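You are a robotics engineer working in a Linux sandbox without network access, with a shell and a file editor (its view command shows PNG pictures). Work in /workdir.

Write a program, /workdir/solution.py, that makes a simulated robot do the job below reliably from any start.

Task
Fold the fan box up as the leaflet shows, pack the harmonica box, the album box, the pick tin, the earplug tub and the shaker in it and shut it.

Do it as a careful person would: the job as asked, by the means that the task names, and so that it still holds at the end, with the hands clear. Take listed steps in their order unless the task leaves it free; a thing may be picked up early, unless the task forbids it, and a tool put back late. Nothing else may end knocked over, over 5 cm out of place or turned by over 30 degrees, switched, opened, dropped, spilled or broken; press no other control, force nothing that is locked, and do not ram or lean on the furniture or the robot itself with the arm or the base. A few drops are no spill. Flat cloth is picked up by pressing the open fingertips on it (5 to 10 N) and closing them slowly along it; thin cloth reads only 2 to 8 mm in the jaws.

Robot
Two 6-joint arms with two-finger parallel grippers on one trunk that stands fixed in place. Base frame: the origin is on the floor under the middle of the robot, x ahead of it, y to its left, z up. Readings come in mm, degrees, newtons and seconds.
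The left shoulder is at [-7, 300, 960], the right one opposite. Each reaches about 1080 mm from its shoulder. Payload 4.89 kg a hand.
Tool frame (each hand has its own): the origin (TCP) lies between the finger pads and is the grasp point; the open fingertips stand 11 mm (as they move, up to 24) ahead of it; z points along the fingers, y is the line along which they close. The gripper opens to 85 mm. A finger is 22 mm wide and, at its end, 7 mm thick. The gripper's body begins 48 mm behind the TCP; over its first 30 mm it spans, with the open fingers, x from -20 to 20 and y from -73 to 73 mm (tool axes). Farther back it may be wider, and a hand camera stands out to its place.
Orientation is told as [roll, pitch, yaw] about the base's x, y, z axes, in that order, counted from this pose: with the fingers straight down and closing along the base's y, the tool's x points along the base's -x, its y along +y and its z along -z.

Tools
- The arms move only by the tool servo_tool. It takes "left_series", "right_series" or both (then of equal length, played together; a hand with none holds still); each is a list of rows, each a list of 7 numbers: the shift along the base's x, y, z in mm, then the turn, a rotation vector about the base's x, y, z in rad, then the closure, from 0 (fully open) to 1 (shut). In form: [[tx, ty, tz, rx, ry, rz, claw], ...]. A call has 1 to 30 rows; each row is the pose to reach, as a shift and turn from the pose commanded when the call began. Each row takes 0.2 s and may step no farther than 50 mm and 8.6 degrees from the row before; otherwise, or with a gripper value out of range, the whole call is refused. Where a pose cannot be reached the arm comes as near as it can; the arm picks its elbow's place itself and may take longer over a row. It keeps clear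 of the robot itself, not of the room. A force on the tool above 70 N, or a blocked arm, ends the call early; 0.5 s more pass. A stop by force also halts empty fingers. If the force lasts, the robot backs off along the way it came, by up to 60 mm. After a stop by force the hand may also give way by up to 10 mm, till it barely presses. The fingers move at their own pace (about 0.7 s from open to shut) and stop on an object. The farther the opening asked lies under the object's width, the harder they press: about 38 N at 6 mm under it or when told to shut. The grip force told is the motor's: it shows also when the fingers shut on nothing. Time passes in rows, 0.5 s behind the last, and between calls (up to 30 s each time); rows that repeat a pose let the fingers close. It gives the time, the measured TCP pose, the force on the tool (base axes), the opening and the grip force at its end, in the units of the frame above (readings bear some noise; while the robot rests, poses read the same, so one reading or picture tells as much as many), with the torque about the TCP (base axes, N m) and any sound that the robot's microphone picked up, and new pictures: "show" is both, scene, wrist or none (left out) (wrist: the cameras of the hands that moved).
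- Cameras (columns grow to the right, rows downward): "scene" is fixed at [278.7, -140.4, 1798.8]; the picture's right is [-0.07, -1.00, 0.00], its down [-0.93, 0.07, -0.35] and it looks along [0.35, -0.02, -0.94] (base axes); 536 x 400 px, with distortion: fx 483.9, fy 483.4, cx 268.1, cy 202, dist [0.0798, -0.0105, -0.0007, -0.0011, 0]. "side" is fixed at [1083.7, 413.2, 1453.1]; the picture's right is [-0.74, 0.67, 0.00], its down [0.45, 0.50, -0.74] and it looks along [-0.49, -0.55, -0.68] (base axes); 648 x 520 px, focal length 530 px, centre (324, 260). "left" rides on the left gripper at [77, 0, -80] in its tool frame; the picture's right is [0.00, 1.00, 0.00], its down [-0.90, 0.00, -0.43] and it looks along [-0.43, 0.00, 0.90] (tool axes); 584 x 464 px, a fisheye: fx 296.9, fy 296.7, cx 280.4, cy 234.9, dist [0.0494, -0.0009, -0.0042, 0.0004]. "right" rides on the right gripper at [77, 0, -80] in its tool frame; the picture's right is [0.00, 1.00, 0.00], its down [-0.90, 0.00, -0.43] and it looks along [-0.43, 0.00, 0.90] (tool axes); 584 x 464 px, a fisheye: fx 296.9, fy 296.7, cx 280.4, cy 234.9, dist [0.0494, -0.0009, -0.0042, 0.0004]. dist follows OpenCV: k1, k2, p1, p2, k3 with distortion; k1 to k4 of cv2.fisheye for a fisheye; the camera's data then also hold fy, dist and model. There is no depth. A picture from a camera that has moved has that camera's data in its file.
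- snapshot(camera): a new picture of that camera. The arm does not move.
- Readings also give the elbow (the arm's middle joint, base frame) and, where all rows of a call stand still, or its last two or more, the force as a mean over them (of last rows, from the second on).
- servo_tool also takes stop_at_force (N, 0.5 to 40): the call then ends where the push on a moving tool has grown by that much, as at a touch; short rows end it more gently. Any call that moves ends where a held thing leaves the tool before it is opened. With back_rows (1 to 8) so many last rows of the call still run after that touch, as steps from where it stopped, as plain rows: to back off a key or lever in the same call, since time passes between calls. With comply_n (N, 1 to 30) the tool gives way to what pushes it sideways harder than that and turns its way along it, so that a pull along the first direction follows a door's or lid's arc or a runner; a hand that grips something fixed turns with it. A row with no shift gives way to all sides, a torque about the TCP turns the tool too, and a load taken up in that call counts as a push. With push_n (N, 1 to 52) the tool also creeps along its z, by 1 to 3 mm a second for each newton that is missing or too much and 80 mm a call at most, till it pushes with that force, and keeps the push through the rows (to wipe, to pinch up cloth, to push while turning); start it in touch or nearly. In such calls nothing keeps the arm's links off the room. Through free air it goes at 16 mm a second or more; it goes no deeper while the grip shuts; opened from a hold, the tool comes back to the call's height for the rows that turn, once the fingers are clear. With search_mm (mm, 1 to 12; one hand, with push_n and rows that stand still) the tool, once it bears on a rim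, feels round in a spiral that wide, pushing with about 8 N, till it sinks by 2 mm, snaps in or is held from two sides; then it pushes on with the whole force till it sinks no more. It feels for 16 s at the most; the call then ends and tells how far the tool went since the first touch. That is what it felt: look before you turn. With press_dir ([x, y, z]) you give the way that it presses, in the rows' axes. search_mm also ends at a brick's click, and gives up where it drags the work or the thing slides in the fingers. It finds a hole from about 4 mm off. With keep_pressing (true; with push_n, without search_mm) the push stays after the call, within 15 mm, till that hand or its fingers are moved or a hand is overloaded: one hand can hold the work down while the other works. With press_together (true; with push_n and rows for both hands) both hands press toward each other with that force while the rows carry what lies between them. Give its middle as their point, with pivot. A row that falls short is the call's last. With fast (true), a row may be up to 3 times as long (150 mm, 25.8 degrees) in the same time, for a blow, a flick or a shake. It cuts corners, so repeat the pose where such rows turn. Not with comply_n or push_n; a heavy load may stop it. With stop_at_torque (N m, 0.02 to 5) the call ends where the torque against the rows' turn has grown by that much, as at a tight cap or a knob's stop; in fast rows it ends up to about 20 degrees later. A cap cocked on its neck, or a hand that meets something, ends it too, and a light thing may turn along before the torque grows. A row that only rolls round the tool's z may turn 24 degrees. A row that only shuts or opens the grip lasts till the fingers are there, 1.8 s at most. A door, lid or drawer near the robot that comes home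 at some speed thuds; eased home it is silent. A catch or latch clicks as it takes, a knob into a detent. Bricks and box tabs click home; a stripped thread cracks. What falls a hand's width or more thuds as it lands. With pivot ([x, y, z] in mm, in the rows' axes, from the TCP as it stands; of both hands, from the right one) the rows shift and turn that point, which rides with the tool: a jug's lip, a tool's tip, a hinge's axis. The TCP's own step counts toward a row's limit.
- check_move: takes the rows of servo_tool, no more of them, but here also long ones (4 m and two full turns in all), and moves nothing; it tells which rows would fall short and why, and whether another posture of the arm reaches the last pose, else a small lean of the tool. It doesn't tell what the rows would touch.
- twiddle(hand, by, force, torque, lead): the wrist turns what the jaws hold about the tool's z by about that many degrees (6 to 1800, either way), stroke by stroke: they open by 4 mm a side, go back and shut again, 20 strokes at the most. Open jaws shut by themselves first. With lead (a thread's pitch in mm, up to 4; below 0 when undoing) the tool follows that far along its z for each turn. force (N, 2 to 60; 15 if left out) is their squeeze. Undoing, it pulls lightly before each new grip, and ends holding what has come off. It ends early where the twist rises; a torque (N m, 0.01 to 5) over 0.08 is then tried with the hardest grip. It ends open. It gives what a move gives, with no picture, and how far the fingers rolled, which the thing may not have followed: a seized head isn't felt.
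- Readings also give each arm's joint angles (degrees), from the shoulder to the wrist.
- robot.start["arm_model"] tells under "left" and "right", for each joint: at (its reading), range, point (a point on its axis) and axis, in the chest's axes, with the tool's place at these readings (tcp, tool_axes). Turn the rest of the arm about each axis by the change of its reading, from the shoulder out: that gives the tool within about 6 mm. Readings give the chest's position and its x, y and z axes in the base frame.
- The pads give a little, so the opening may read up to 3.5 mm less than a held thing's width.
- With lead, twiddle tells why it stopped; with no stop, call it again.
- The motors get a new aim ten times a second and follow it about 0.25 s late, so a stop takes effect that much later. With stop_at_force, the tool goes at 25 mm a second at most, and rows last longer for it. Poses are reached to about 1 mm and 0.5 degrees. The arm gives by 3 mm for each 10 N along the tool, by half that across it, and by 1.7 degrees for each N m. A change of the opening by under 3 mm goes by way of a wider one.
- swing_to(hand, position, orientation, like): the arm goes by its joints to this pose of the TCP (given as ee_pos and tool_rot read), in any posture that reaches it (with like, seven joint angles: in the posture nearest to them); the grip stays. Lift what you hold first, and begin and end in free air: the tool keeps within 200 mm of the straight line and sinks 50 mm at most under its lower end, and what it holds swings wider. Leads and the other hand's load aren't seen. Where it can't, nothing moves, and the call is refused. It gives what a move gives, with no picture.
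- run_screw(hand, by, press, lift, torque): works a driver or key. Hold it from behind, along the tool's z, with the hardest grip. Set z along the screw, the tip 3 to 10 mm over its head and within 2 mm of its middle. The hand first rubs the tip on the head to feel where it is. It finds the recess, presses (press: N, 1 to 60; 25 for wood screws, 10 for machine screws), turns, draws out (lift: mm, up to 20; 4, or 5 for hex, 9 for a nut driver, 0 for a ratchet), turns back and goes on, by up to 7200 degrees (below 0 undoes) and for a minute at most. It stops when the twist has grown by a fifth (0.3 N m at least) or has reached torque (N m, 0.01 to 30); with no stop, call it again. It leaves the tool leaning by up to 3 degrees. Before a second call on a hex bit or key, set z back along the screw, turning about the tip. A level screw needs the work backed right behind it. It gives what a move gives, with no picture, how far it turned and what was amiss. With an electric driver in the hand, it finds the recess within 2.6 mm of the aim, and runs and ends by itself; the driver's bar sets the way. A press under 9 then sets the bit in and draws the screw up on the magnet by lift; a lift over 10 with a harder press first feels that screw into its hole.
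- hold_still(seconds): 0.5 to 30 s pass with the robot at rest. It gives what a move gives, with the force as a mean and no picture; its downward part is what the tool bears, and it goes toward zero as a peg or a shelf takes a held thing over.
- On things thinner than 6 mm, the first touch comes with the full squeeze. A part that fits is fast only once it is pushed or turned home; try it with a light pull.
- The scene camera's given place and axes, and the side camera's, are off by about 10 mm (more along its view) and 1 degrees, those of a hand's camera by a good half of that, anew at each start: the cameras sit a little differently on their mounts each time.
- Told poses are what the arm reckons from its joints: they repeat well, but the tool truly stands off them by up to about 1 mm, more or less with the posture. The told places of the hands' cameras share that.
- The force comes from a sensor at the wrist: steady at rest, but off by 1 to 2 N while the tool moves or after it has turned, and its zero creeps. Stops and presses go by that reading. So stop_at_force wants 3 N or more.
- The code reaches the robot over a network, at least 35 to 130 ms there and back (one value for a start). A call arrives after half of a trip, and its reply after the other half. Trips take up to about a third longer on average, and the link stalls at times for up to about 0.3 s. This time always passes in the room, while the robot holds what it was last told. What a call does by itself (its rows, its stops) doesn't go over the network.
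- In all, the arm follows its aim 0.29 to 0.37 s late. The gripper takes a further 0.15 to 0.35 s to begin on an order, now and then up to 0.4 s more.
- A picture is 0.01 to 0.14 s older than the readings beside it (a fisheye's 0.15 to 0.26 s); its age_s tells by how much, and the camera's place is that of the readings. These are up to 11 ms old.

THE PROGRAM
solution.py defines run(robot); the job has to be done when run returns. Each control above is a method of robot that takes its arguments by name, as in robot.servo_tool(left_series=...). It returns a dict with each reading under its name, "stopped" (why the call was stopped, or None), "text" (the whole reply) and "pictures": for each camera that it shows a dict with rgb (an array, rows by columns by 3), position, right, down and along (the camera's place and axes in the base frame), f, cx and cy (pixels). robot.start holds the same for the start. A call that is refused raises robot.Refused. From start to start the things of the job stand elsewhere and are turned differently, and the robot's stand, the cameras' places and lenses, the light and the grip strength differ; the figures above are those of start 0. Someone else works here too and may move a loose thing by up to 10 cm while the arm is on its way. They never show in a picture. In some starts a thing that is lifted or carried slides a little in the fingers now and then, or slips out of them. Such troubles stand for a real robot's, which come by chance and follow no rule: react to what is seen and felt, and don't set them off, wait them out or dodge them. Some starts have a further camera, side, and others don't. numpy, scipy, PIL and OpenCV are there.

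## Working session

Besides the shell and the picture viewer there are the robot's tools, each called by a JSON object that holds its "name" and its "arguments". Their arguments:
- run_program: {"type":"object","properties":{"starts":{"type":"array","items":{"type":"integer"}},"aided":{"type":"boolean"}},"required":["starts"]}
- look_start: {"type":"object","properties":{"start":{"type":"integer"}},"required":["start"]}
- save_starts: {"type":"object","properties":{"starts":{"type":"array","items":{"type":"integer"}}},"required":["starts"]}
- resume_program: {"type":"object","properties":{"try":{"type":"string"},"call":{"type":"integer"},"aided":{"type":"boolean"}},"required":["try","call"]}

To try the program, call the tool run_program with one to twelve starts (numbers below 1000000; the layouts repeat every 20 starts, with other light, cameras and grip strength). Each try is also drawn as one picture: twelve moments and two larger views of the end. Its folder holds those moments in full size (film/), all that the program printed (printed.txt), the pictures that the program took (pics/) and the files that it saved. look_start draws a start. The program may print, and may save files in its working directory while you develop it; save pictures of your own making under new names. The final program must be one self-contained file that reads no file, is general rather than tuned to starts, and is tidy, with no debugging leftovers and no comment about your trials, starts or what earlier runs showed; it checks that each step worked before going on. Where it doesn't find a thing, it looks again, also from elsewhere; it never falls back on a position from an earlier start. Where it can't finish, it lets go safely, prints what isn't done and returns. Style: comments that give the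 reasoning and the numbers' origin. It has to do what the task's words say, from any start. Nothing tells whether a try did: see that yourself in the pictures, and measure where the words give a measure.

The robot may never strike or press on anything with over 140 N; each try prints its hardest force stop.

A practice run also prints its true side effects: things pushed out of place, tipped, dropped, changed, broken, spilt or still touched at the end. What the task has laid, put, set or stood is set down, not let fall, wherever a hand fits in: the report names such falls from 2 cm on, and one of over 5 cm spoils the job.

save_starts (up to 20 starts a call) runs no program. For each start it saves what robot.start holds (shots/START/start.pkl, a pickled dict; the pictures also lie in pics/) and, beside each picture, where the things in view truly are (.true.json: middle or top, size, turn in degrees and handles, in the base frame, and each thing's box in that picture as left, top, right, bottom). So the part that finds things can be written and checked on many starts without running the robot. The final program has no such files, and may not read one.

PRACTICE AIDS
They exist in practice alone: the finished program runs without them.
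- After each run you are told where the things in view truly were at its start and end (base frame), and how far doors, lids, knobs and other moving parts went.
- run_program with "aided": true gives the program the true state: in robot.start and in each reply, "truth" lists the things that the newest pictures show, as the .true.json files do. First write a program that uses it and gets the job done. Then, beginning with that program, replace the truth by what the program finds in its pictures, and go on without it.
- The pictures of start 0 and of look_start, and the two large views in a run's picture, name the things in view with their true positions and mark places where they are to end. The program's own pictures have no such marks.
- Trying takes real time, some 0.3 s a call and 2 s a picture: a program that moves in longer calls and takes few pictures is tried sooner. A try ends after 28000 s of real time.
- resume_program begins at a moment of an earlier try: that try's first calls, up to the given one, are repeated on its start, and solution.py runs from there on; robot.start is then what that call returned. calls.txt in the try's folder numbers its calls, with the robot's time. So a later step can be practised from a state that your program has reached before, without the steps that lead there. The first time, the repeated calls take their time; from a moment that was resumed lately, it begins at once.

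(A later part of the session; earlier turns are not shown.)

{"name": "run_program", "arguments": {"starts": [0], "aided": true}}

```text
start 0: the program ran to its end; ended at 45 s after 20 calls; force stops 0; side effects: none; picture: runs/002_start0/film.png
truly, at the start (base frame, mm): fan box middle [650.0, -57.0, 741.0], turned 0.0 degrees; harmonica box middle [628.0, -466.0, 751.0], turned -53.0 degrees; fan box inside top [650.0, -55.0, 743.0], turned 0.0 degrees; album box middle [659.0, -339.0, 749.0], turned -157.0 degrees; pick tin middle [547.0, -512.0, 749.0], turned 91.0 degrees; earplug tub middle [520.0, -325.0, 750.0], turned 88.0 degrees; shaker middle [727.0, -418.0, 751.0], turned 2.0 degrees; fan box left side middle [534.0, -57.0, 741.0], turned to 0.0 degrees (shut 90.0, open 0.0); fan box left back ear middle [533.0, 63.0, 741.0], turned to 0.0 degrees (shut 90.0, open 0.0); fan box back wall middle [649.0, 64.0, 741.0], turned to 0.0 degrees (shut 90.0, open 0.0); fan box left front ear middle [535.0, -180.0, 741.0], turned to -0.0 degrees (shut 90.0, open 0.0); fan box front wall middle [650.0, -177.0, 741.0], turned to -0.0 degrees (shut 90.0, open 0.0); fan box left lid wing middle [542.0, 182.0, 741.0], turned to 0.0 degrees (shut 90.0, open 0.0); fan box right side middle [765.0, -56.0, 741.0], turned to -0.0 degrees (shut 90.0, open 0.0); fan box wall top middle [651.0, -205.0, 741.0], turned to 0.0 degrees (shut 90.0, open 0.0); fan box lid middle [648.0, 180.0, 741.0], turned to 0.0 degrees (shut 90.0, open 0.0)
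truly, at the end (base frame, mm): fan box middle [650.0, -57.0, 741.0], turned 0.0 degrees; harmonica box middle [628.0, -466.0, 751.0], turned -53.0 degrees; fan box inside top [650.0, -55.0, 743.0], turned 0.0 degrees; album box middle [659.0, -339.0, 749.0], turned -157.0 degrees; pick tin middle [547.0, -512.0, 749.0], turned 91.0 degrees; earplug tub middle [520.0, -325.0, 750.0], turned 88.0 degrees; shaker middle [727.0, -418.0, 751.0], turned 2.0 degrees; fan box right lid wing middle [754.0, 184.0, 741.0], turned to 0.0 degrees (shut 90.0, open 0.0); fan box lid middle [648.0, 180.0, 741.0], turned to 0.0 degrees (shut 90.0, open 0.0); fan box right back ear middle [764.0, 64.0, 741.0], turned to 0.0 degrees (shut 90.0, open 0.0); fan box back wall middle [649.0, 64.0, 741.0], turned to 0.0 degrees (shut 90.0, open 0.0); fan box lid flap middle [647.0, 291.0, 741.0], turned to 0.0 degrees (shut 90.0, open 0.0); fan box left lid wing middle [542.0, 182.0, 741.0], turned to 0.0 degrees (shut 90.0, open 0.0); fan box right side middle [765.0, -56.0, 741.0], turned to -0.0 degrees (shut 90.0, open 0.0); fan box left front ear middle [535.0, -180.0, 741.0], turned to -0.0 degrees (shut 90.0, open 0.0); fan box inner wall middle [651.0, -232.0, 741.0], turned to 0.0 degrees (shut 90.0, open 0.0)
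truly, parts that move: fan box left side turns from 90 (shut) to 0 (open) degrees: 0 at the start, 0 to 0 on the way, 0 at the end; fan box left back ear turns from 90 (shut) to 0 (open) degrees: 0 at the start, 0 to 0 on the way, 0 at the end; fan box back wall turns from 90 (shut) to 0 (open) degrees: 0 at the start, 0 to 0 on the way, 0 at the end; fan box left front ear turns from 90 (shut) to 0 (open) degrees: -0 at the start, -0 to -0 on the way, -0 at the end; fan box front wall turns from 90 (shut) to 0 (open) degrees: -0 at the start, -0 to -0 on the way, -0 at the end; fan box left lid wing turns from 90 (shut) to 0 (open) degrees: 0 at the start, 0 to 0 on the way, 0 at the end; fan box right side turns from 90 (shut) to 0 (open) degrees: -0 at the start, -0 to -0 on the way, -0 at the end; fan box wall top turns from 90 (shut) to 0 (open) degrees: 0 at the start, 0 to 0 on the way, 0 at the end
 763.0]}, {'name': 'fan box inside', 'top': [650.0, -55.0, 743.0], 'size': [156.0, 156.0], 'yaw': 0.0}, {'name': 'album box', 'centre': [659.0, -339.0, 749.0], 'size': [70.0, 45.0, 18.0], 'yaw': -157.0, 'tilt': 0, 'foot_top_z': [740.0, 758.0]}, {'name': 'pick tin', 'centre': [547.0, -512.0, 749.0], 'size': [58.0, 40.0, 18.0], 'yaw': 91.0, 'tilt': 0, 'foot_top_z': [740.0, 758.0]}, {'name': 'earplug tub', 'centre': [520.0, -325.0, 750.0], 'size': [42.0, 42.0, 21.0], 'yaw': 88.0, 'tilt': 0, 'foot_top_z': [740.0, 761.0]}, {'name': 'shaker', 'centre': [727.0, -418.0, 751.0], 'size': [75.0, 28.0, 22.0], 'yaw': 2.0, 'tilt': 0, 'foot_top_z': [740.0, 762.0]}, {'name': 'fan box right lid wing', 'centre': [754.0, 184.0, 741.0], 'handles': [[767.0, 195.0, 741.0]], 'moves': 'turns', 'axis': [0.01, -1.0, 0.0], 'pivot': [735.0, 180.0, 741.0], 'now': 0.0, 'shut_open': [90.0, 0.0]}, {'name':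 'fan box lid', 'centre': [648.0, 180.0, 741.0], 'moves': 'turns', 'axis': [1.0, 0.01, 0.0], 'pivot': [649.0, 88.0, 741.0], 'now': 0.0, 'shut_open': [90.0, 0.0]}, {'name': 'fan box right back ear', 'centre': [764.0, 64.0, 741.0], 'handles': [[760.0, 85.0, 741.0]], 'moves': 'turns', 'axis': [1.0, 0.01, 0.0], 'pivot': [765.0, 37.0, 741.0], 'now': 0.0, 'shut_open': [90.0, 0.0]}, {'name': 'fan box back wall', 'centre': [649.0, 64.0, 741.0], 'moves': 'turns', 'axis': [1.0, 0.01, 0.0], 'pivot': [649.0, 40.0, 741.0], 'now': 0.0, 'shut_open': [90.0, 0.0]}, {'name': 'fan box lid flap', 'centre': [647.0, 291.0, 741.0], 'handles': [[647.0, 303.0, 741.0]], 'moves': 'turns', 'axis': [1.0, 0.01, 0.0], 'pivot': [647.0, 271.0, 741.0], 'now': 0.0, 'shut_open': [90.0, 0.0]}, {'name': 'fan box left lid wing', 'centre': [542.0, 182.0, 741.0], 'handles': [[529.0, 193.0, 741.0]], 'moves': 'turns', 'axis': [-0.01, 1.0, 0.0], 'pivot': [561.0, 179.0, 741.0], 'now': 0.0, 'shut_open': [90.0, 0.0]}, {'name': 'fan box right side', 'centre': [765.0, -56.0, 741.0], 'moves': 'turns', 'axis': [0.01, -1.0, 0.0], 'pivot': [741.0, -56.0, 741.0], 'now': -0.0, 'shut_open': [90.0, 0.0]}, {'name': 'fan box left front ear', 'centre': [535.0, -180.0, 741.0], 'handles': [[545.0, -202.0, 741.0]], 'moves': 'turns', 'axis': [-1.0, -0.01, 0.0], 'pivot': [534.0, -151.0, 741.0], 'now': -0.0, 'shut_open': [90.0, 0.0]}, {'name': 'fan box inner wall', 'centre': [651.0, -232.0, 741.0], 'handles': [[651.0, -247.0, 741.0]], 'moves': 'turns', 'axis': [-1.0, -0.01, 0.0], 'pivot': [651.0, -208.0, 741.0], 'now': 0.0, 'shut_open': [90.0, 0.0]}]
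```

```bash
cd /workdir && ls -R runs | head -120; head -60 runs/002_start0/printed.txt; cat runs/002_start0/calls.txt | cut -c1-200
```

```text
runs:
002_start0

runs/002_start0:
P.pkl
calls.txt
film
film.png
pics
printed.txt
solution.py

runs/002_start0/film:
00_0s.png
01_7s.png
02_13s.png
03_13s.png
04_19s.png
05_25s.png
06_31s.png
07_37s.png
08_43s.png
09_43s.png
10_45s.png
11_45s.png

runs/002_start0/pics:
000_left.json
000_left.png
000_right.json
000_right.png
000_scene.json
000_scene.png
000_side.json
000_side.png
002_right.json
002_right.png
004_right.json
004_right.png
005_right.json
005_right.png
006_right.json
006_right.png
008_right.json
008_right.png
009_right.json
009_right.png
011_right.json
011_right.png
012_right.json
012_right.png
013_right.json
013_right.png
016_left.json
016_left.png
018_left.json
018_left.png
019_left.json
019_left.png
020_left.json
020_left.png
022_left.json
022_left.png
023_left.json
023_left.png
023_scene.json
023_scene.png
024_side.json
024_side.png
025_left.json
025_left.png
025_scene.json
025_scene.png
026_side.json
026_side.png
time_s: 3.4
left_ee_pos: [499.8, 300.0, 999.9]
left_tool_rot: [-0.1, 0.0, 0.0]
left_contact_force: [0.3, -0.1, 0.0]
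left_mean force: [0.15, 0.42, -0.28]
left_moment: [0.02, 0.04, -0.01]
left_finger_gap: 85.2
left_gripper_force: 0.0
left_joint angles: [-1.9, -4.0, 0.0, 115.2, 111.2, 89.9, -1.9]
left_elbow: [31.0, 412.0, 1384.0]
right_ee_pos: [333.3, -451.5, 1018.8]
right_tool_rot: [-0.1, -0.1, 0.0]
right_contact_force: [-0.4, 0.1, 0.0]
right_mean force: [-0.46, 0.08, 0.15]
right_moment: [-0.01, -0.05, 0.01]
right_finger_gap: 85.2
right_gripper_force: 0.1
right_joint angles: [-35.7, -36.0, 0.0, 132.3, 96.5, 90.0, -35.6]
right_elbow: [-139.2, -269.1, 1304.1]
left joints allow a turn about the tool's z of: [170.0, -170.0]
chest position: [-0.2, -0.1, 960.0]
chest axes: [[1.0, 0.0, 0.0], [0.0, 1.0, 0.0], [0.0, 0.0, 1.0]]
time_s: 7.1
left_ee_pos: [499.8, 300.0, 999.9]
left_tool_rot: [-0.1, 0.0, 0.0]
left_contact_force: [0.4, 0.4, -0.3]
left_mean force: [0.2, -0.06, -0.09]
left_moment: [-0.05, 0.06, 0.01]
left_finger_gap: 85.2
left_gripper_force: 0.1
left_joint angles: [-1.9, -4.0, 0.0, 115.2, 111.2, 89.9, -1.9]
left_elbow: [31.0, 412.0, 1384.0]
right_ee_pos: [699.7, -329.3, 1020.0]
right_tool_rot: [-0.2, -29.9, -0.1]
right_contact_force: [0.9, 0.2, 0.7]
right_mean force: [1.38, 0.14, 0.73]
right_moment: [-0.02, 0.17, -0.01]
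right_finger_gap: 85.2
right_gripper_force: 0.0
right_joint angles: [-4.7, 11.4, 0.0, 108.7, 150.0, 87.8, -4.1]
right_elbow: [144.2, -420.1, 1377.0]
right joints allow a turn about the tool's z of: [180.0, -170.0]
chest position: [-0.2, -0.1, 960.0]
chest axes: [[1.0, 0.0, 0.0], [0.0, 1.0, 0.0], [0.0, 0.0, 1.0]]
time_s: 9.5
left_ee_pos: [499.8, 299.8, 999.9]
left_tool_rot: [-0.1, 0.0, 0.0]
left_contact_force: [0.1, -0.2, 0.5]
left_mean force: [0.1, -0.13, 0.3]
left_moment: [0.05, 0.02, 0.02]
left_finger_gap: 85.2
left_gripper_force: 0.1
left_joint angles: [-1.8, -4.0, 0.0, 115.2, 111.2, 89.9, -1.8]
left_elbow: [31.0, 412.0, 1384.0]
right_ee_pos: [780.0, -199.6, 989.6]
right_tool_rot: [0.2, -35.0, -0.1]
right_contact_force: [0.3, 0.7, 0.5]
right_mean force: [1.25, 0.62, 0.45]
right_moment: [-0.05, 0.08, -0.04]
right_finger_gap: 85.2
1 3.4 s servo_tool
2 7.1 s servo_tool
3 9.5 s servo_tool
4 11.5 s servo_tool
5 13.5 s servo_tool
6 15.4 s servo_tool
7 18.6 s servo_tool
8 20.6 s servo_tool
9 22.6 s servo_tool
10 24.6 s servo_tool
11 27.8 s servo_tool
12 31.3 s servo_tool
13 33.0 s servo_tool
14 35.3 s servo_tool
15 37.5 s servo_tool
16 39.6 s servo_tool
17 42.6 s servo_tool
18 42.7 s snapshot
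19 45.3 s servo_tool
20 45.4 s snapshot
```

View /workdir/runs/002_start0/film.png

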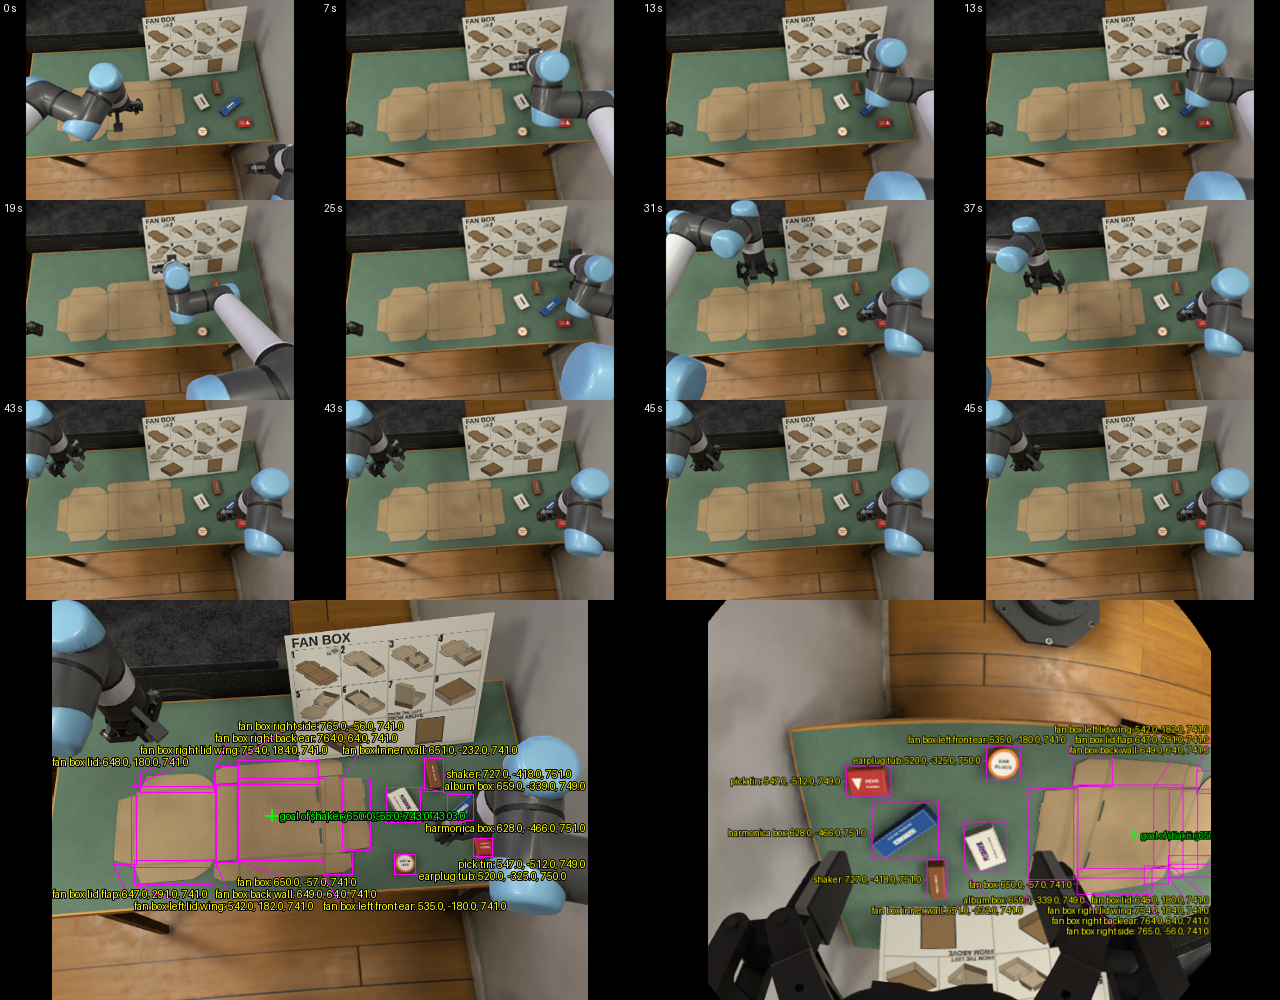

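```bash
cd /workdir && python3 -c "
import cv2,numpy as np
d='runs/002_start0/pics/'
ims=[cv2.resize(cv2.imread(d+n+'_right.png')[::-1,::-1],None,fx=1.6,fy=1.6,interpolation=cv2.INTER_CUBIC) for n in ['004','005','006','008']]
cv2.imwrite('view/a.png',np.vstack([np.hstack(ims[:2]),np.hstack(ims[2:])]))
"
```

```text
(no output)
```

View /workdir/view/a.png

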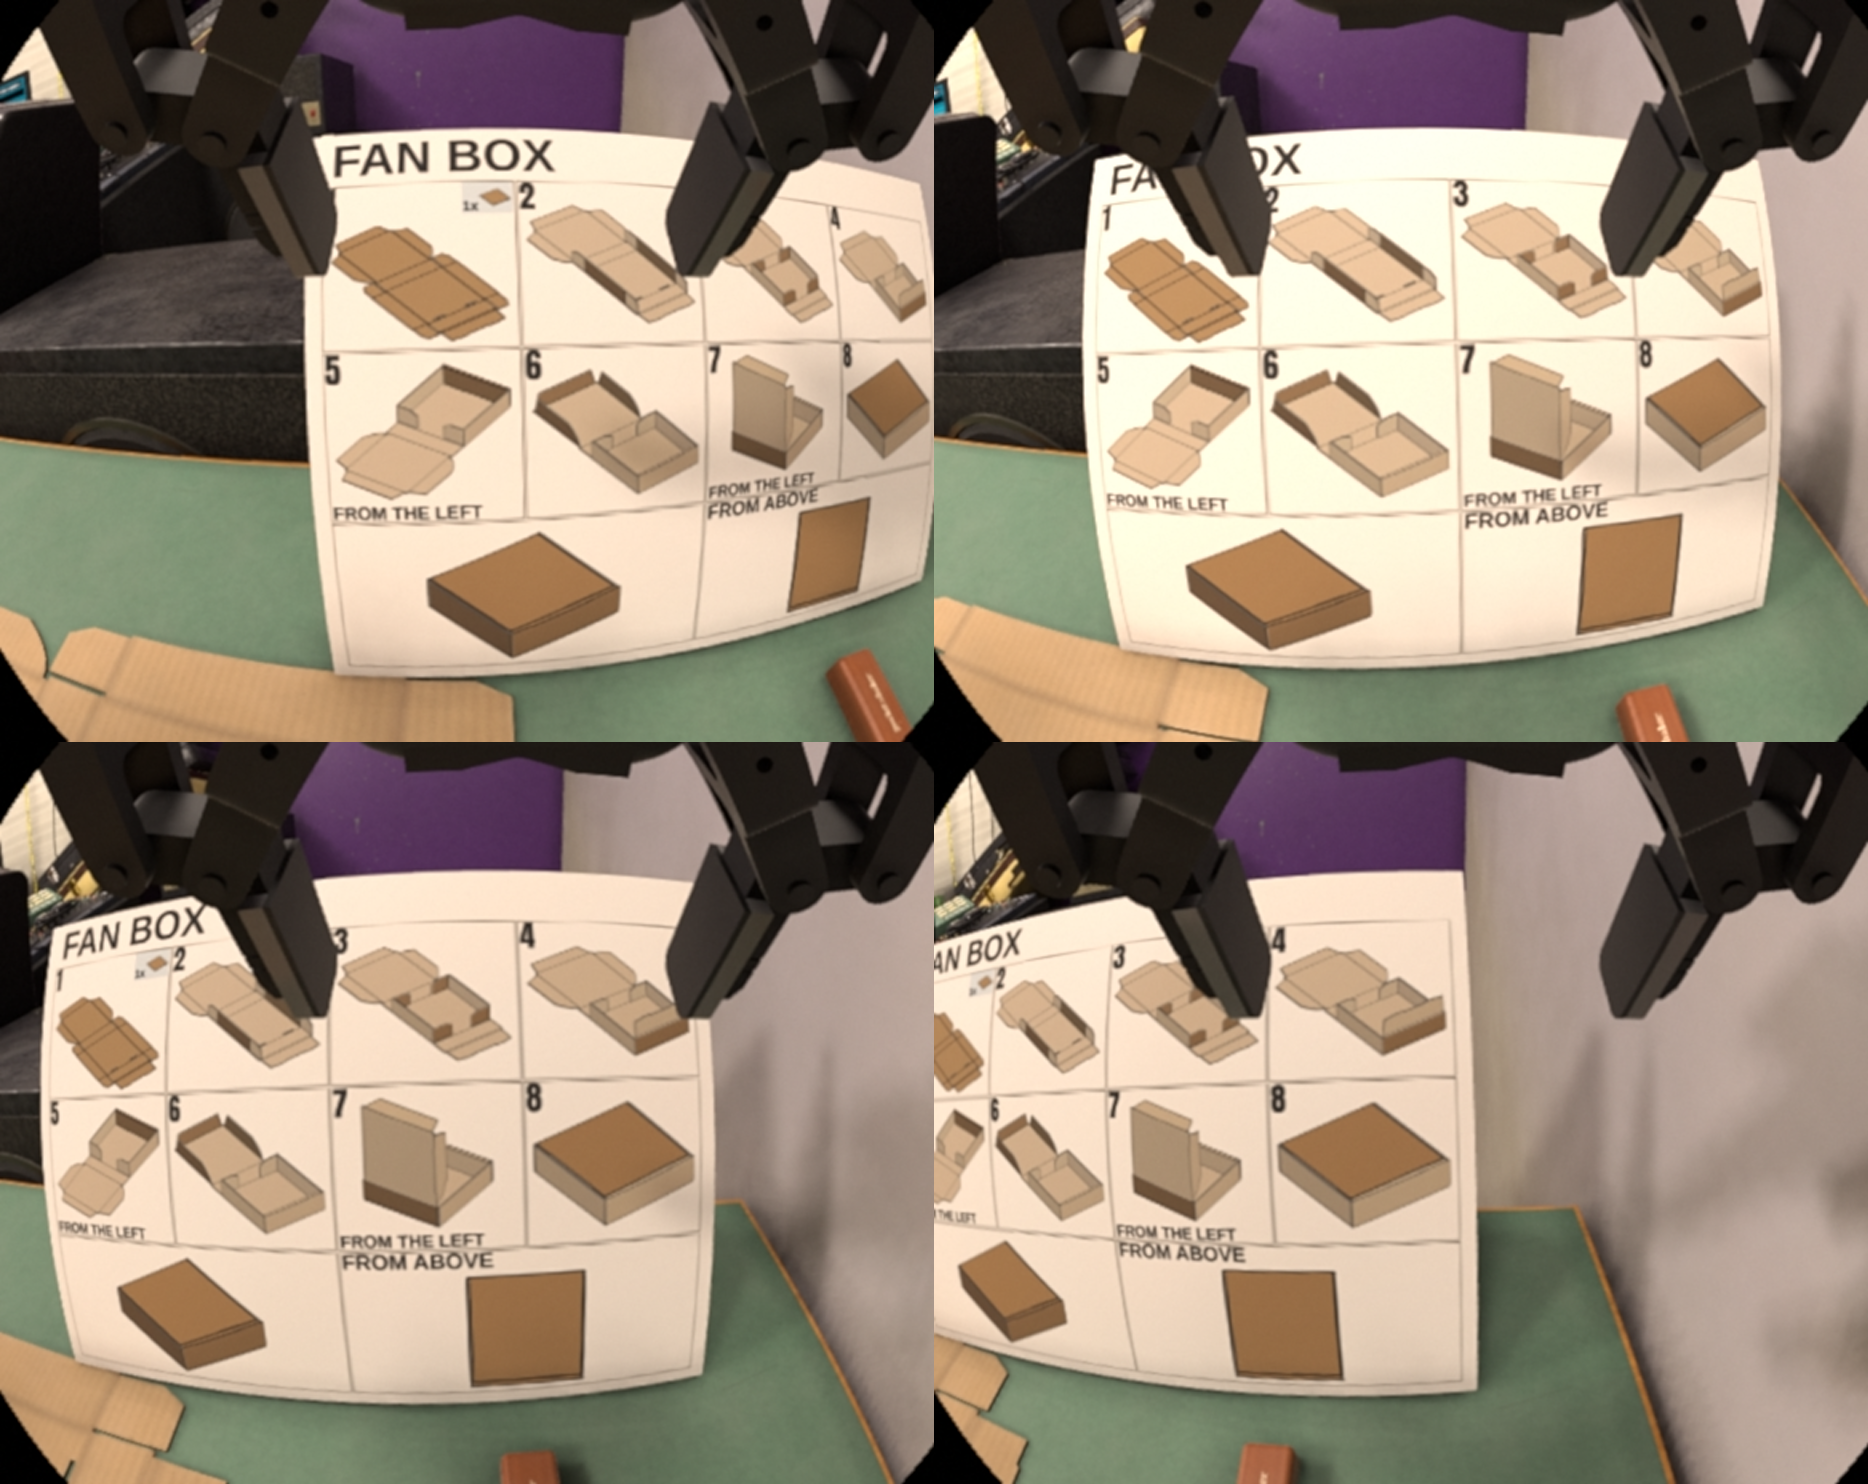

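```bash
cd /workdir && cat > cam.py <<'E'
import numpy as np, cv2, json
def project(c,P):
    P=np.asarray(P,float); d=P-np.asarray(c['position'])
    x=d@np.asarray(c['right']); y=d@np.asarray(c['down']); z=d@np.asarray(c['along'])
    k=c.get('dist'); m=c.get('model')
    if m=='fisheye':
        r=np.hypot(x,y)+1e-9; t=np.arctan2(r,z); t2=t*t
        s=t*(1+t2*(k[0]+t2*(k[1]+t2*(k[2]+t2*k[3]))))/r
        u,v=x*s,y*s
    else:
        u,v=x/z,y/z
        if k is not None:
            r2=u*u+v*v; s=1+r2*(k[0]+r2*(k[1]+r2*k[4]))
            u,v=u*s+2*k[2]*u*v+k[3]*(r2+2*u*u), v*s+k[2]*(r2+2*v*v)+2*k[3]*u*v
    return np.stack([c['f']*u+c['cx'],c.get('fy',c['f'])*v+c['cy']],-1)
def load(p):
    c=json.load(open(p[:-4]+'.json')); c['rgb']=cv2.imread(p)[:,:,::-1].copy(); return c
def ortho(c,org,yaw,xr,yr,z,s):
    # rows: box x, cols: box y
    xs=np.arange(xr[0],xr[1],1/s); ys=np.arange(yr[0],yr[1],1/s)
    X,Y=np.meshgrid(xs,ys,indexing='ij'); a=np.radians(yaw)
    P=np.stack([org[0]+X*np.cos(a)-Y*np.sin(a),org[1]+X*np.sin(a)+Y*np.cos(a),X*0+z],-1)
    uv=project(c,P).astype(np.float32)
    return cv2.remap(c['rgb'],uv[...,0],uv[...,1],cv2.INTER_CUBIC)
def grid(im,xr,yr,s,step=20):
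    im=np.ascontiguousarray(im[:,:,::-1])
    for x in range(int(np.ceil(xr[0]/step))*step,int(xr[1]),step):
        for y in range(int(np.ceil(yr[0]/step))*step,int(yr[1]),step):
            cv2.circle(im,(int((y-yr[0])*s),int((x-xr[0])*s)),1,(255,0,0),-1)
        cv2.putText(im,str(x),(2,int((x-xr[0])*s)+4),0,.4,(255,255,255),1)
    for y in range(int(np.ceil(yr[0]/step))*step,int(yr[1]),step):
        cv2.putText(im,str(y),(int((y-yr[0])*s)-12,12),0,.4,(255,255,255),1)
    return im
E
python3 -c "
from cam import *
d='runs/002_start0/pics/'
xr=(-160,160);yr=(-220,390)
cv2.imwrite('view/a.png',grid(ortho(load(d+'016_left.png'),(649.7,-56.7),0.4,xr,yr,743,3),xr,yr,3))
ims=[]
for n,yr in [('018',(-220,-50)),('020',(60,200)),('022',(200,390))]:
    ims.append(grid(ortho(load(d+n+'_left.png'),(649.7,-56.7),0.4,xr,yr,743,4),xr,yr,4))
cv2.imwrite('view/b.png',np.hstack(ims))
"
```

```text
(no output)
```

View /workdir/view/a.png

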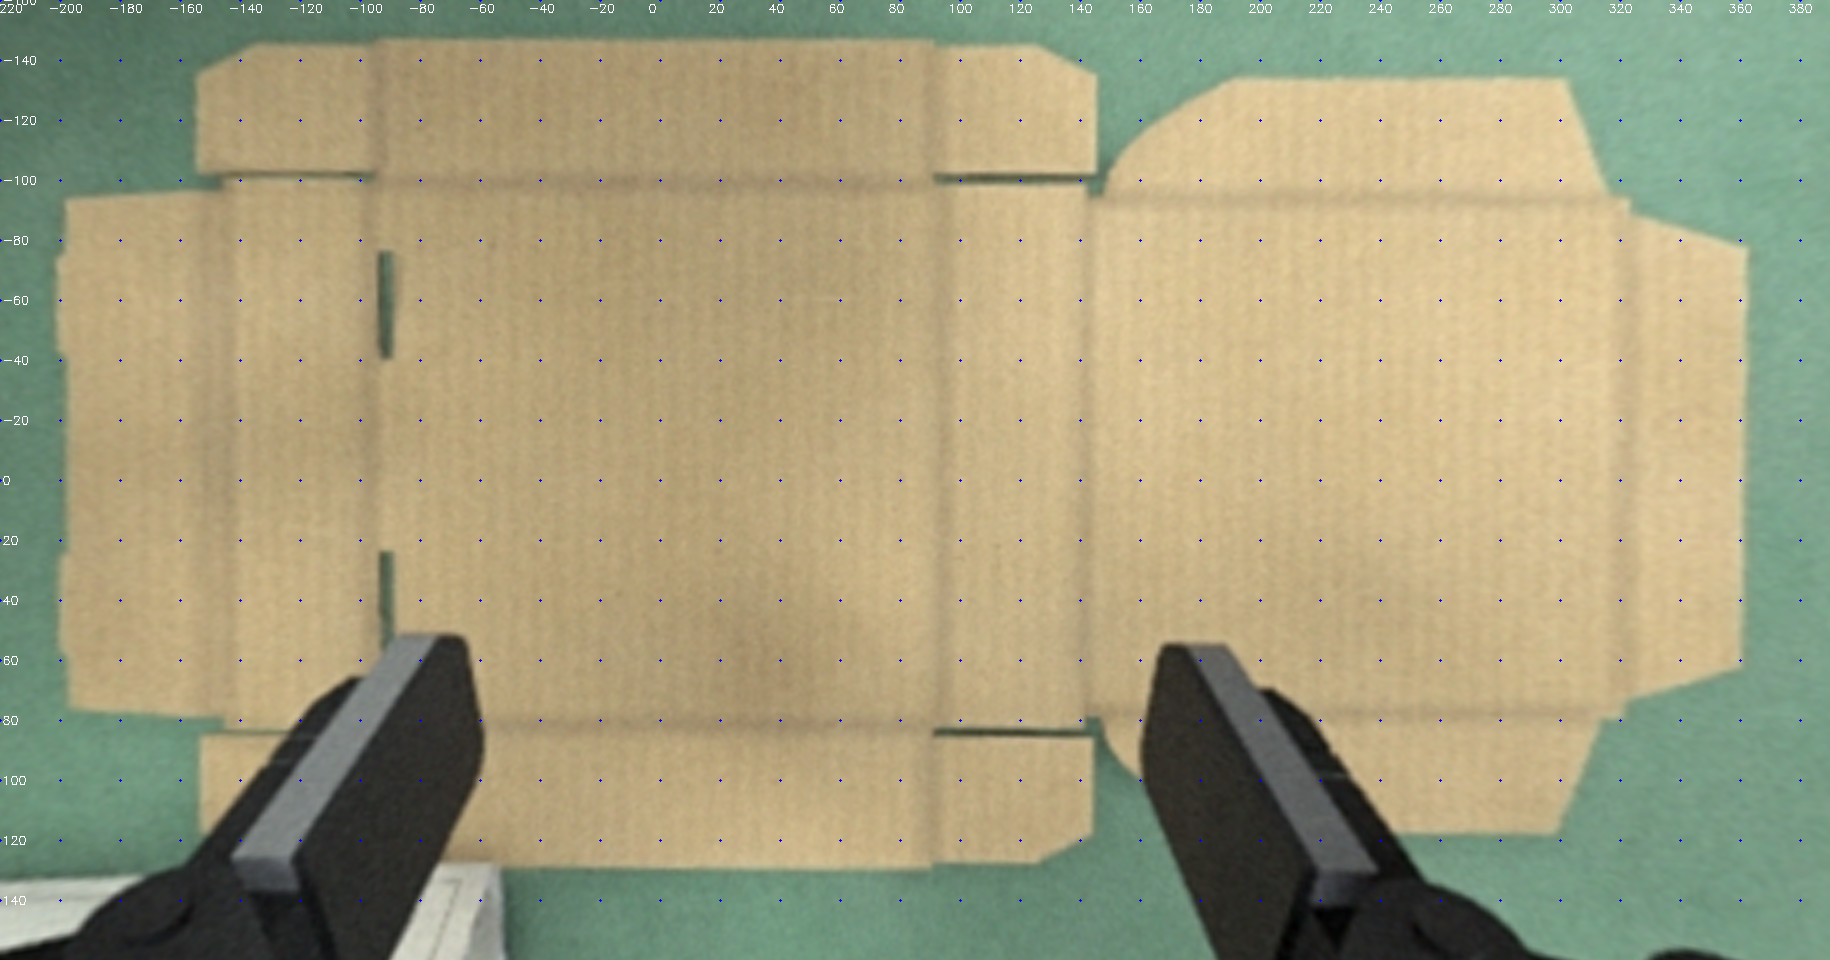

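View /workdir/view/b.png

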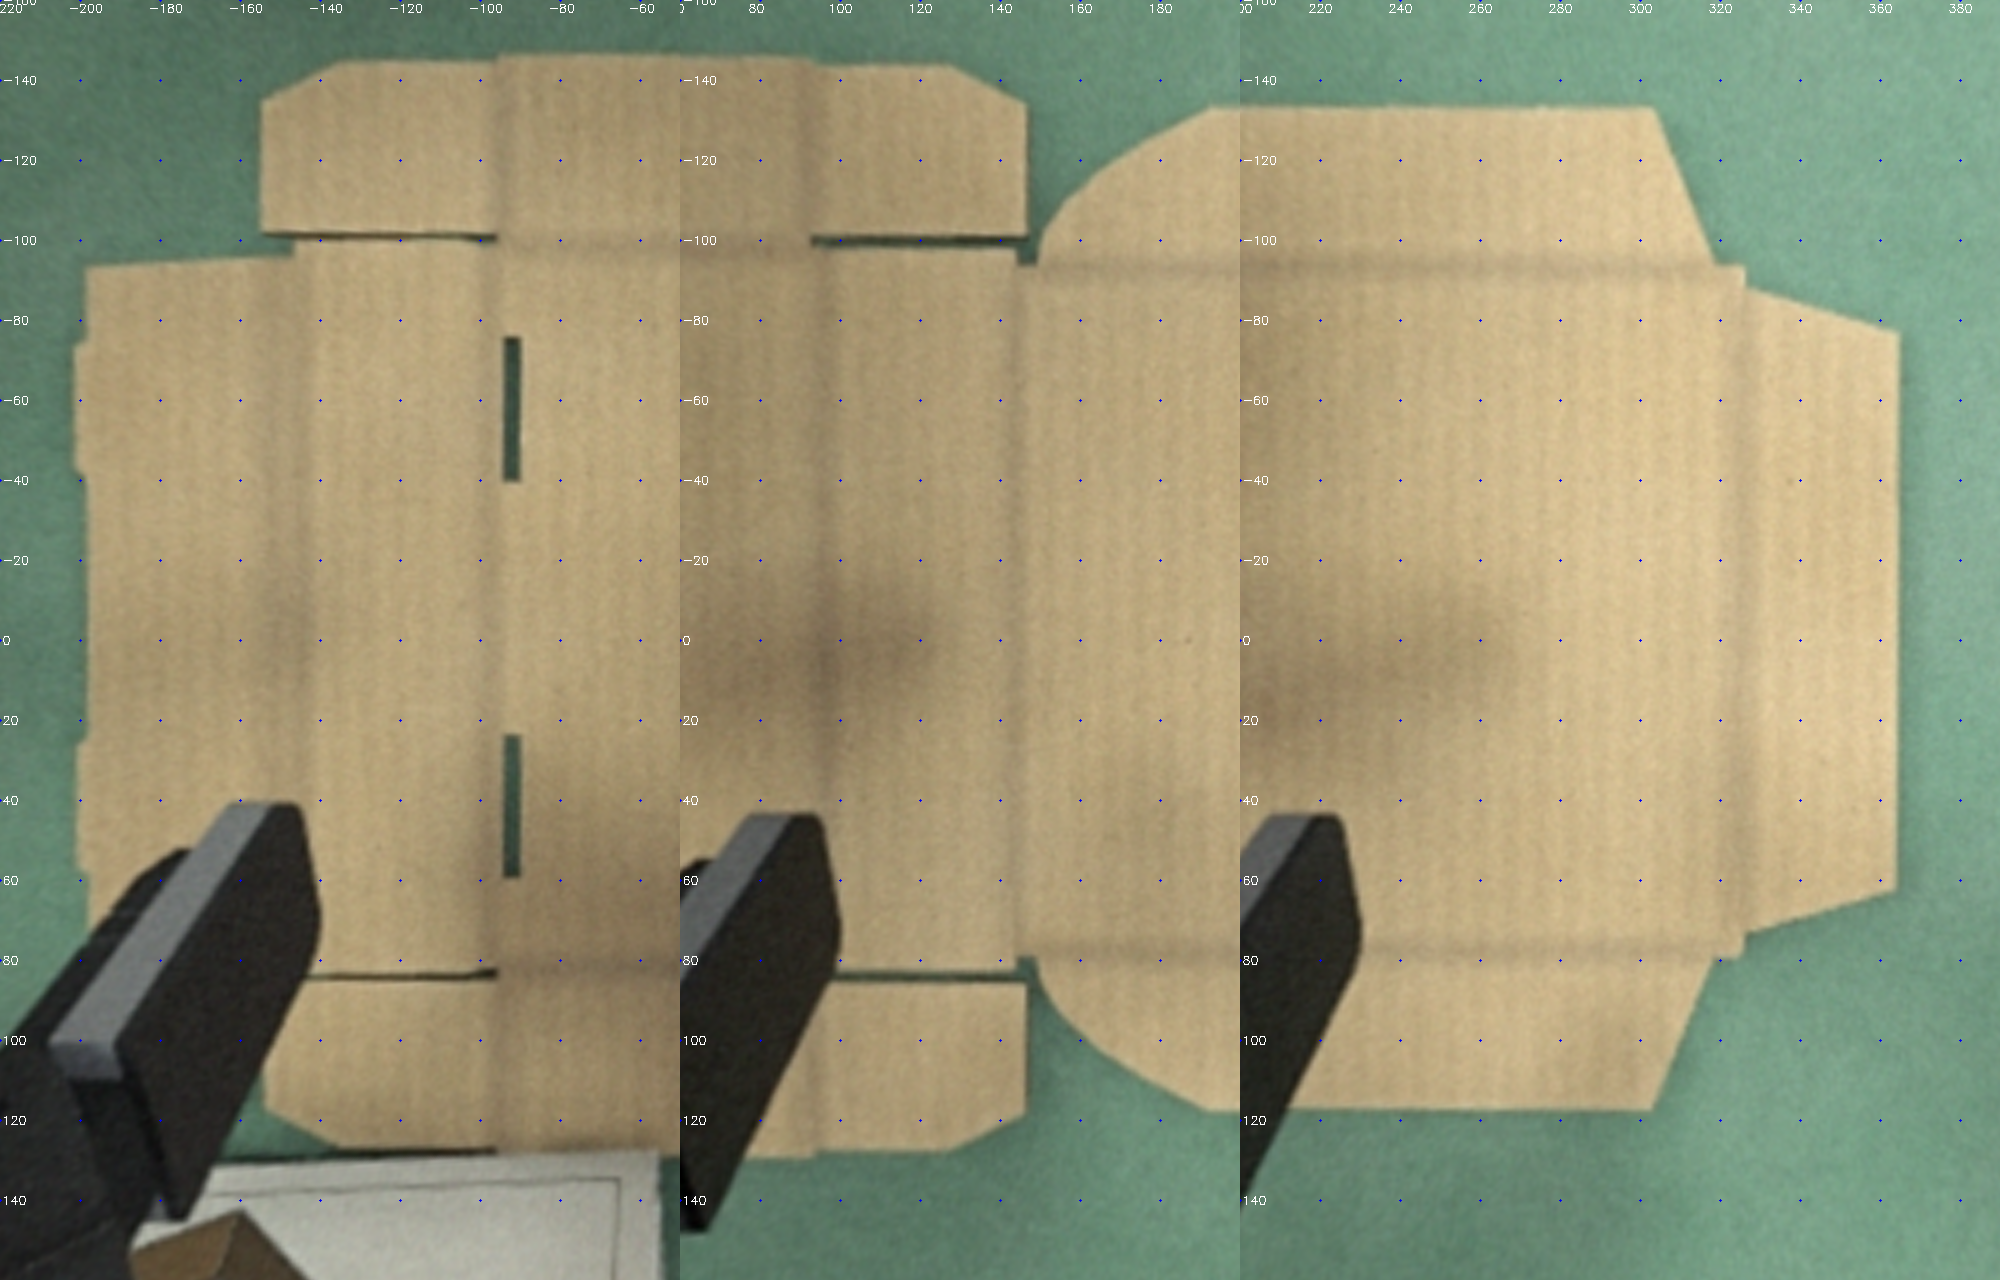

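```bash
cd /workdir && mkdir -p exp && cat > exp/base.py <<'E'
import numpy as np, cv2, pickle
from scipy.spatial.transform import Rotation as Rot
np.set_printoptions(precision=1,suppress=True,linewidth=200)
R0=np.diag([-1.,1,-1])
H=('left','right')
def R_of(rpy): return Rot.from_euler('xyz',rpy,degrees=True).as_matrix()@R0
def rot(ax,deg): return Rot.from_euler(ax,deg,degrees=True).as_matrix()
def tiplen(gap): return 11+np.sqrt(57.5**2-(gap/2-5.7)**2)-44
SH={'left side':'LS','right side':'RS','left front ear':'LFE','right front ear':'RFE','left back ear':'LBE','right back ear':'RBE','front wall':'FW','wall top':'WT','inner wall':'IW','back wall':'BW','lid':'LID','left lid wing':'LW','right lid wing':'RW','lid flap':'FL'}
class Rig:
    def __init__(s,robot):
        s.r=robot; s.o=robot.start; s.p={}; s.R={}; s.g={}; s.T={}
        for h in H:
            s.sync(h); s.g[h]=float(np.clip(s.o[h+'_finger_gap'],0,85))
            if s.g[h]<2: s.g[h]=0
        s.note()
    def sync(s,h):
        s.p[h]=np.array(s.o[h+'_ee_pos'],float); s.R[h]=R_of(s.o[h+'_tool_rot'])
    def note(s,o=None):
        s.cur={t['name']:t for t in (o or s.o).get('truth') or []}; s.T.update(s.cur)
    def frame(s):
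        T=s.T; c=np.array(T['fan box']['centre'],float)
        M={'left side':(-91.5,0),'right side':(91.5,0),'front wall':(0,-96.6),'back wall':(0,96.6)}
        if abs(T.get('fan box back wall',{'now':9})['now'])<1:
            M['lid']=(0,144.6)
            if abs(T.get('fan box lid',{'now':9})['now'])<1: M.update({'lid flap':(0,327.6),'left lid wing':(-86.7,236.2),'right lid wing':(86.7,236.2)})
        A=[(0,0)];B=[c[:2]]
        for n,m in M.items():
            if 'fan box '+n in s.cur: A.append(m);B.append(T['fan box '+n]['pivot'][:2])
        A=np.array(A)@[1,1j];B=np.array(B)@[1,1j]
        a=np.angle(np.sum((B-B.mean())*np.conj(A-A.mean()))); o=B.mean()-A.mean()*np.exp(1j*a)
        s.O=np.array([o.real,o.imag,740.]); s.B=rot('z',np.degrees(a)); print('frame',s.O,round(np.degrees(a),2))
    def tcp(s,tip,R,g):
        Rw=s.B@R; return s.O+s.B@np.array(tip,float)-Rw[:,2]*tiplen(g),Rw,g
    def tip(s,h):
        R=R_of(s.o[h+'_tool_rot']); return s.B.T@(np.array(s.o[h+'_ee_pos'])+R[:,2]*tiplen(s.o[h+'_finger_gap'])-s.O)
    def F(s,h): return s.B.T@np.array(s.o.get(h+'_mean force',s.o[h+'_contact_force']))
    def path(s,ways,step=35,hold=1,show='none',**k):
        """ways: {hand:[(tip,R,gap),...]} box frame, equal lengths"""
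        W={h:[(s.p[h],s.R[h],s.g[h])]+[s.tcp(*w) for w in v] for h,v in ways.items()}
        P={h:[] for h in W}
        for i in range(len(next(iter(W.values())))-1):
            D={h:(w[i+1][0]-w[i][0],Rot.from_matrix(w[i+1][1]@w[i][1].T).as_rotvec()) for h,w in W.items()}
            n=max(int(max(np.linalg.norm(dp)/step,np.degrees(np.linalg.norm(dr))/7.5))+1 for dp,dr in D.values())
            for h,w in W.items():
                for j in range(1,n+1):
                    P[h].append((w[i][0]+D[h][0]*j/n,Rot.from_rotvec(D[h][1]*j/n).as_matrix()@w[i][1],w[i][2]+(w[i+1][2]-w[i][2])*j/n))
        for h in P: P[h]+=[P[h][-1]]*hold
        N=len(P[h])
        for a in range(0,N,30):
            rows={h+'_series':[[*map(float,p-s.p[h]),*map(float,Rot.from_matrix(R@s.R[h].T).as_rotvec()),float(np.clip(1-g/85,0,1))] for p,R,g in v[a:a+30]] for h,v in P.items()}
            s.o=s.r.servo_tool(**rows,show=show if a+30>=N else 'none',**k); s.note()
            for h,v in P.items(): s.p[h],s.R[h],s.g[h]=v[a:a+30][-1]
            ex=[l for l in s.o['text'].split('\n') if not l.startswith(('time_s','left_','right_','chest','left joints','right joints'))]
            if ex: print('   !',ex)
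            if s.o['stopped'] or 'push_n' in k or 'comply_n' in k:
                for h in P: s.sync(h)
                if s.o['stopped']: break
        return s.o
    def go(s,h,tip,R,g=0,**k): return s.path({h:[(tip,R,g)]},**k)
    def snap(s,*cams):
        for c in cams:
            o=s.r.snapshot(camera=c); s.note(o)
    def ang(s):
        b=s.cur.get('fan box')
        return ' '.join(f"{v}={s.cur['fan box '+n]['now']:.0f}" for n,v in SH.items() if 'fan box '+n in s.cur and abs(s.cur['fan box '+n]['now'])>0)+(f" box{[int(x) for x in b['centre']]} {b['yaw']:.0f} t{b['tilt']}" if b else '')
    def log(s,tag,hs=H):
        print(f"{tag} t={s.o['time_s']:.0f}",*[f"{h[0].upper()}{s.tip(h)} F{s.F(h)}" for h in hs],s.ang())
E
cat > exp/e1.py <<'E'
def run(robot):
    a=Rig(robot); a.frame()
    RL=rot('x',-35)@R0; RR=R0
    a.path({'left':[((0,300,250),RL,0)],'right':[((-160,-300,250),RR,0)]}); a.snap('scene','side'); a.frame()
    print(list(a.cur))
    a.go('left',(20,60,20),RL,hold=3); a.log('above')
    for z in (6,4,3,2,1,0,-2):
        a.go('left',(20,60,z+4),RL,hold=3); a.log(f'z{z}',['left'])
    a.go('right',(-160,-40,100),RR)
    a.go('right',(-160,-40,10),RR,hold=3); a.log('r')
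    for z in (2,1,0,-1,-2,0.7):
        a.go('right',(-160,-40,z),RR,hold=3); a.log(f'z{z}',['right'])
    f0=a.F('right')
    for x in np.arange(-153,-145,0.7):
        a.go('right',(x,-40,0.7),RR,hold=3); a.log(f'x{x:.1f}')
        if a.F('right')[0]-f0[0]<-5: break
    r=-x-11-91.5
    print('r',r)
    for t in (5,10,20,30,45,60):
        q=np.radians(t)
        a.go('right',(-91.5-11-r*np.cos(q)-1.4*np.sin(q),-40,0.7+r*np.sin(q)),RR,hold=3,step=3); a.log(f'th{t}')
    a.snap('right','side')
    for x in (-110,-103,-97,-91,-85,-78,-70):
        a.go('right',(x,-40,30),RR,hold=3,step=5); a.snap('right'); a.log(f'x{x}')
        a.go('right',(-150,-40,35),RR,hold=3,step=10); a.snap('right'); a.log(f'   rel')
    a.o=robot.hold_still(seconds=20); a.snap('right'); a.log('later')
E
cat > mk <<'E'
#!/bin/bash
cd /workdir; cat exp/base.py "$@" > solution.py; python3 -m py_compile solution.py
E
chmod +x mk; ./mk exp/e1.py
```

```text
(no output)
```

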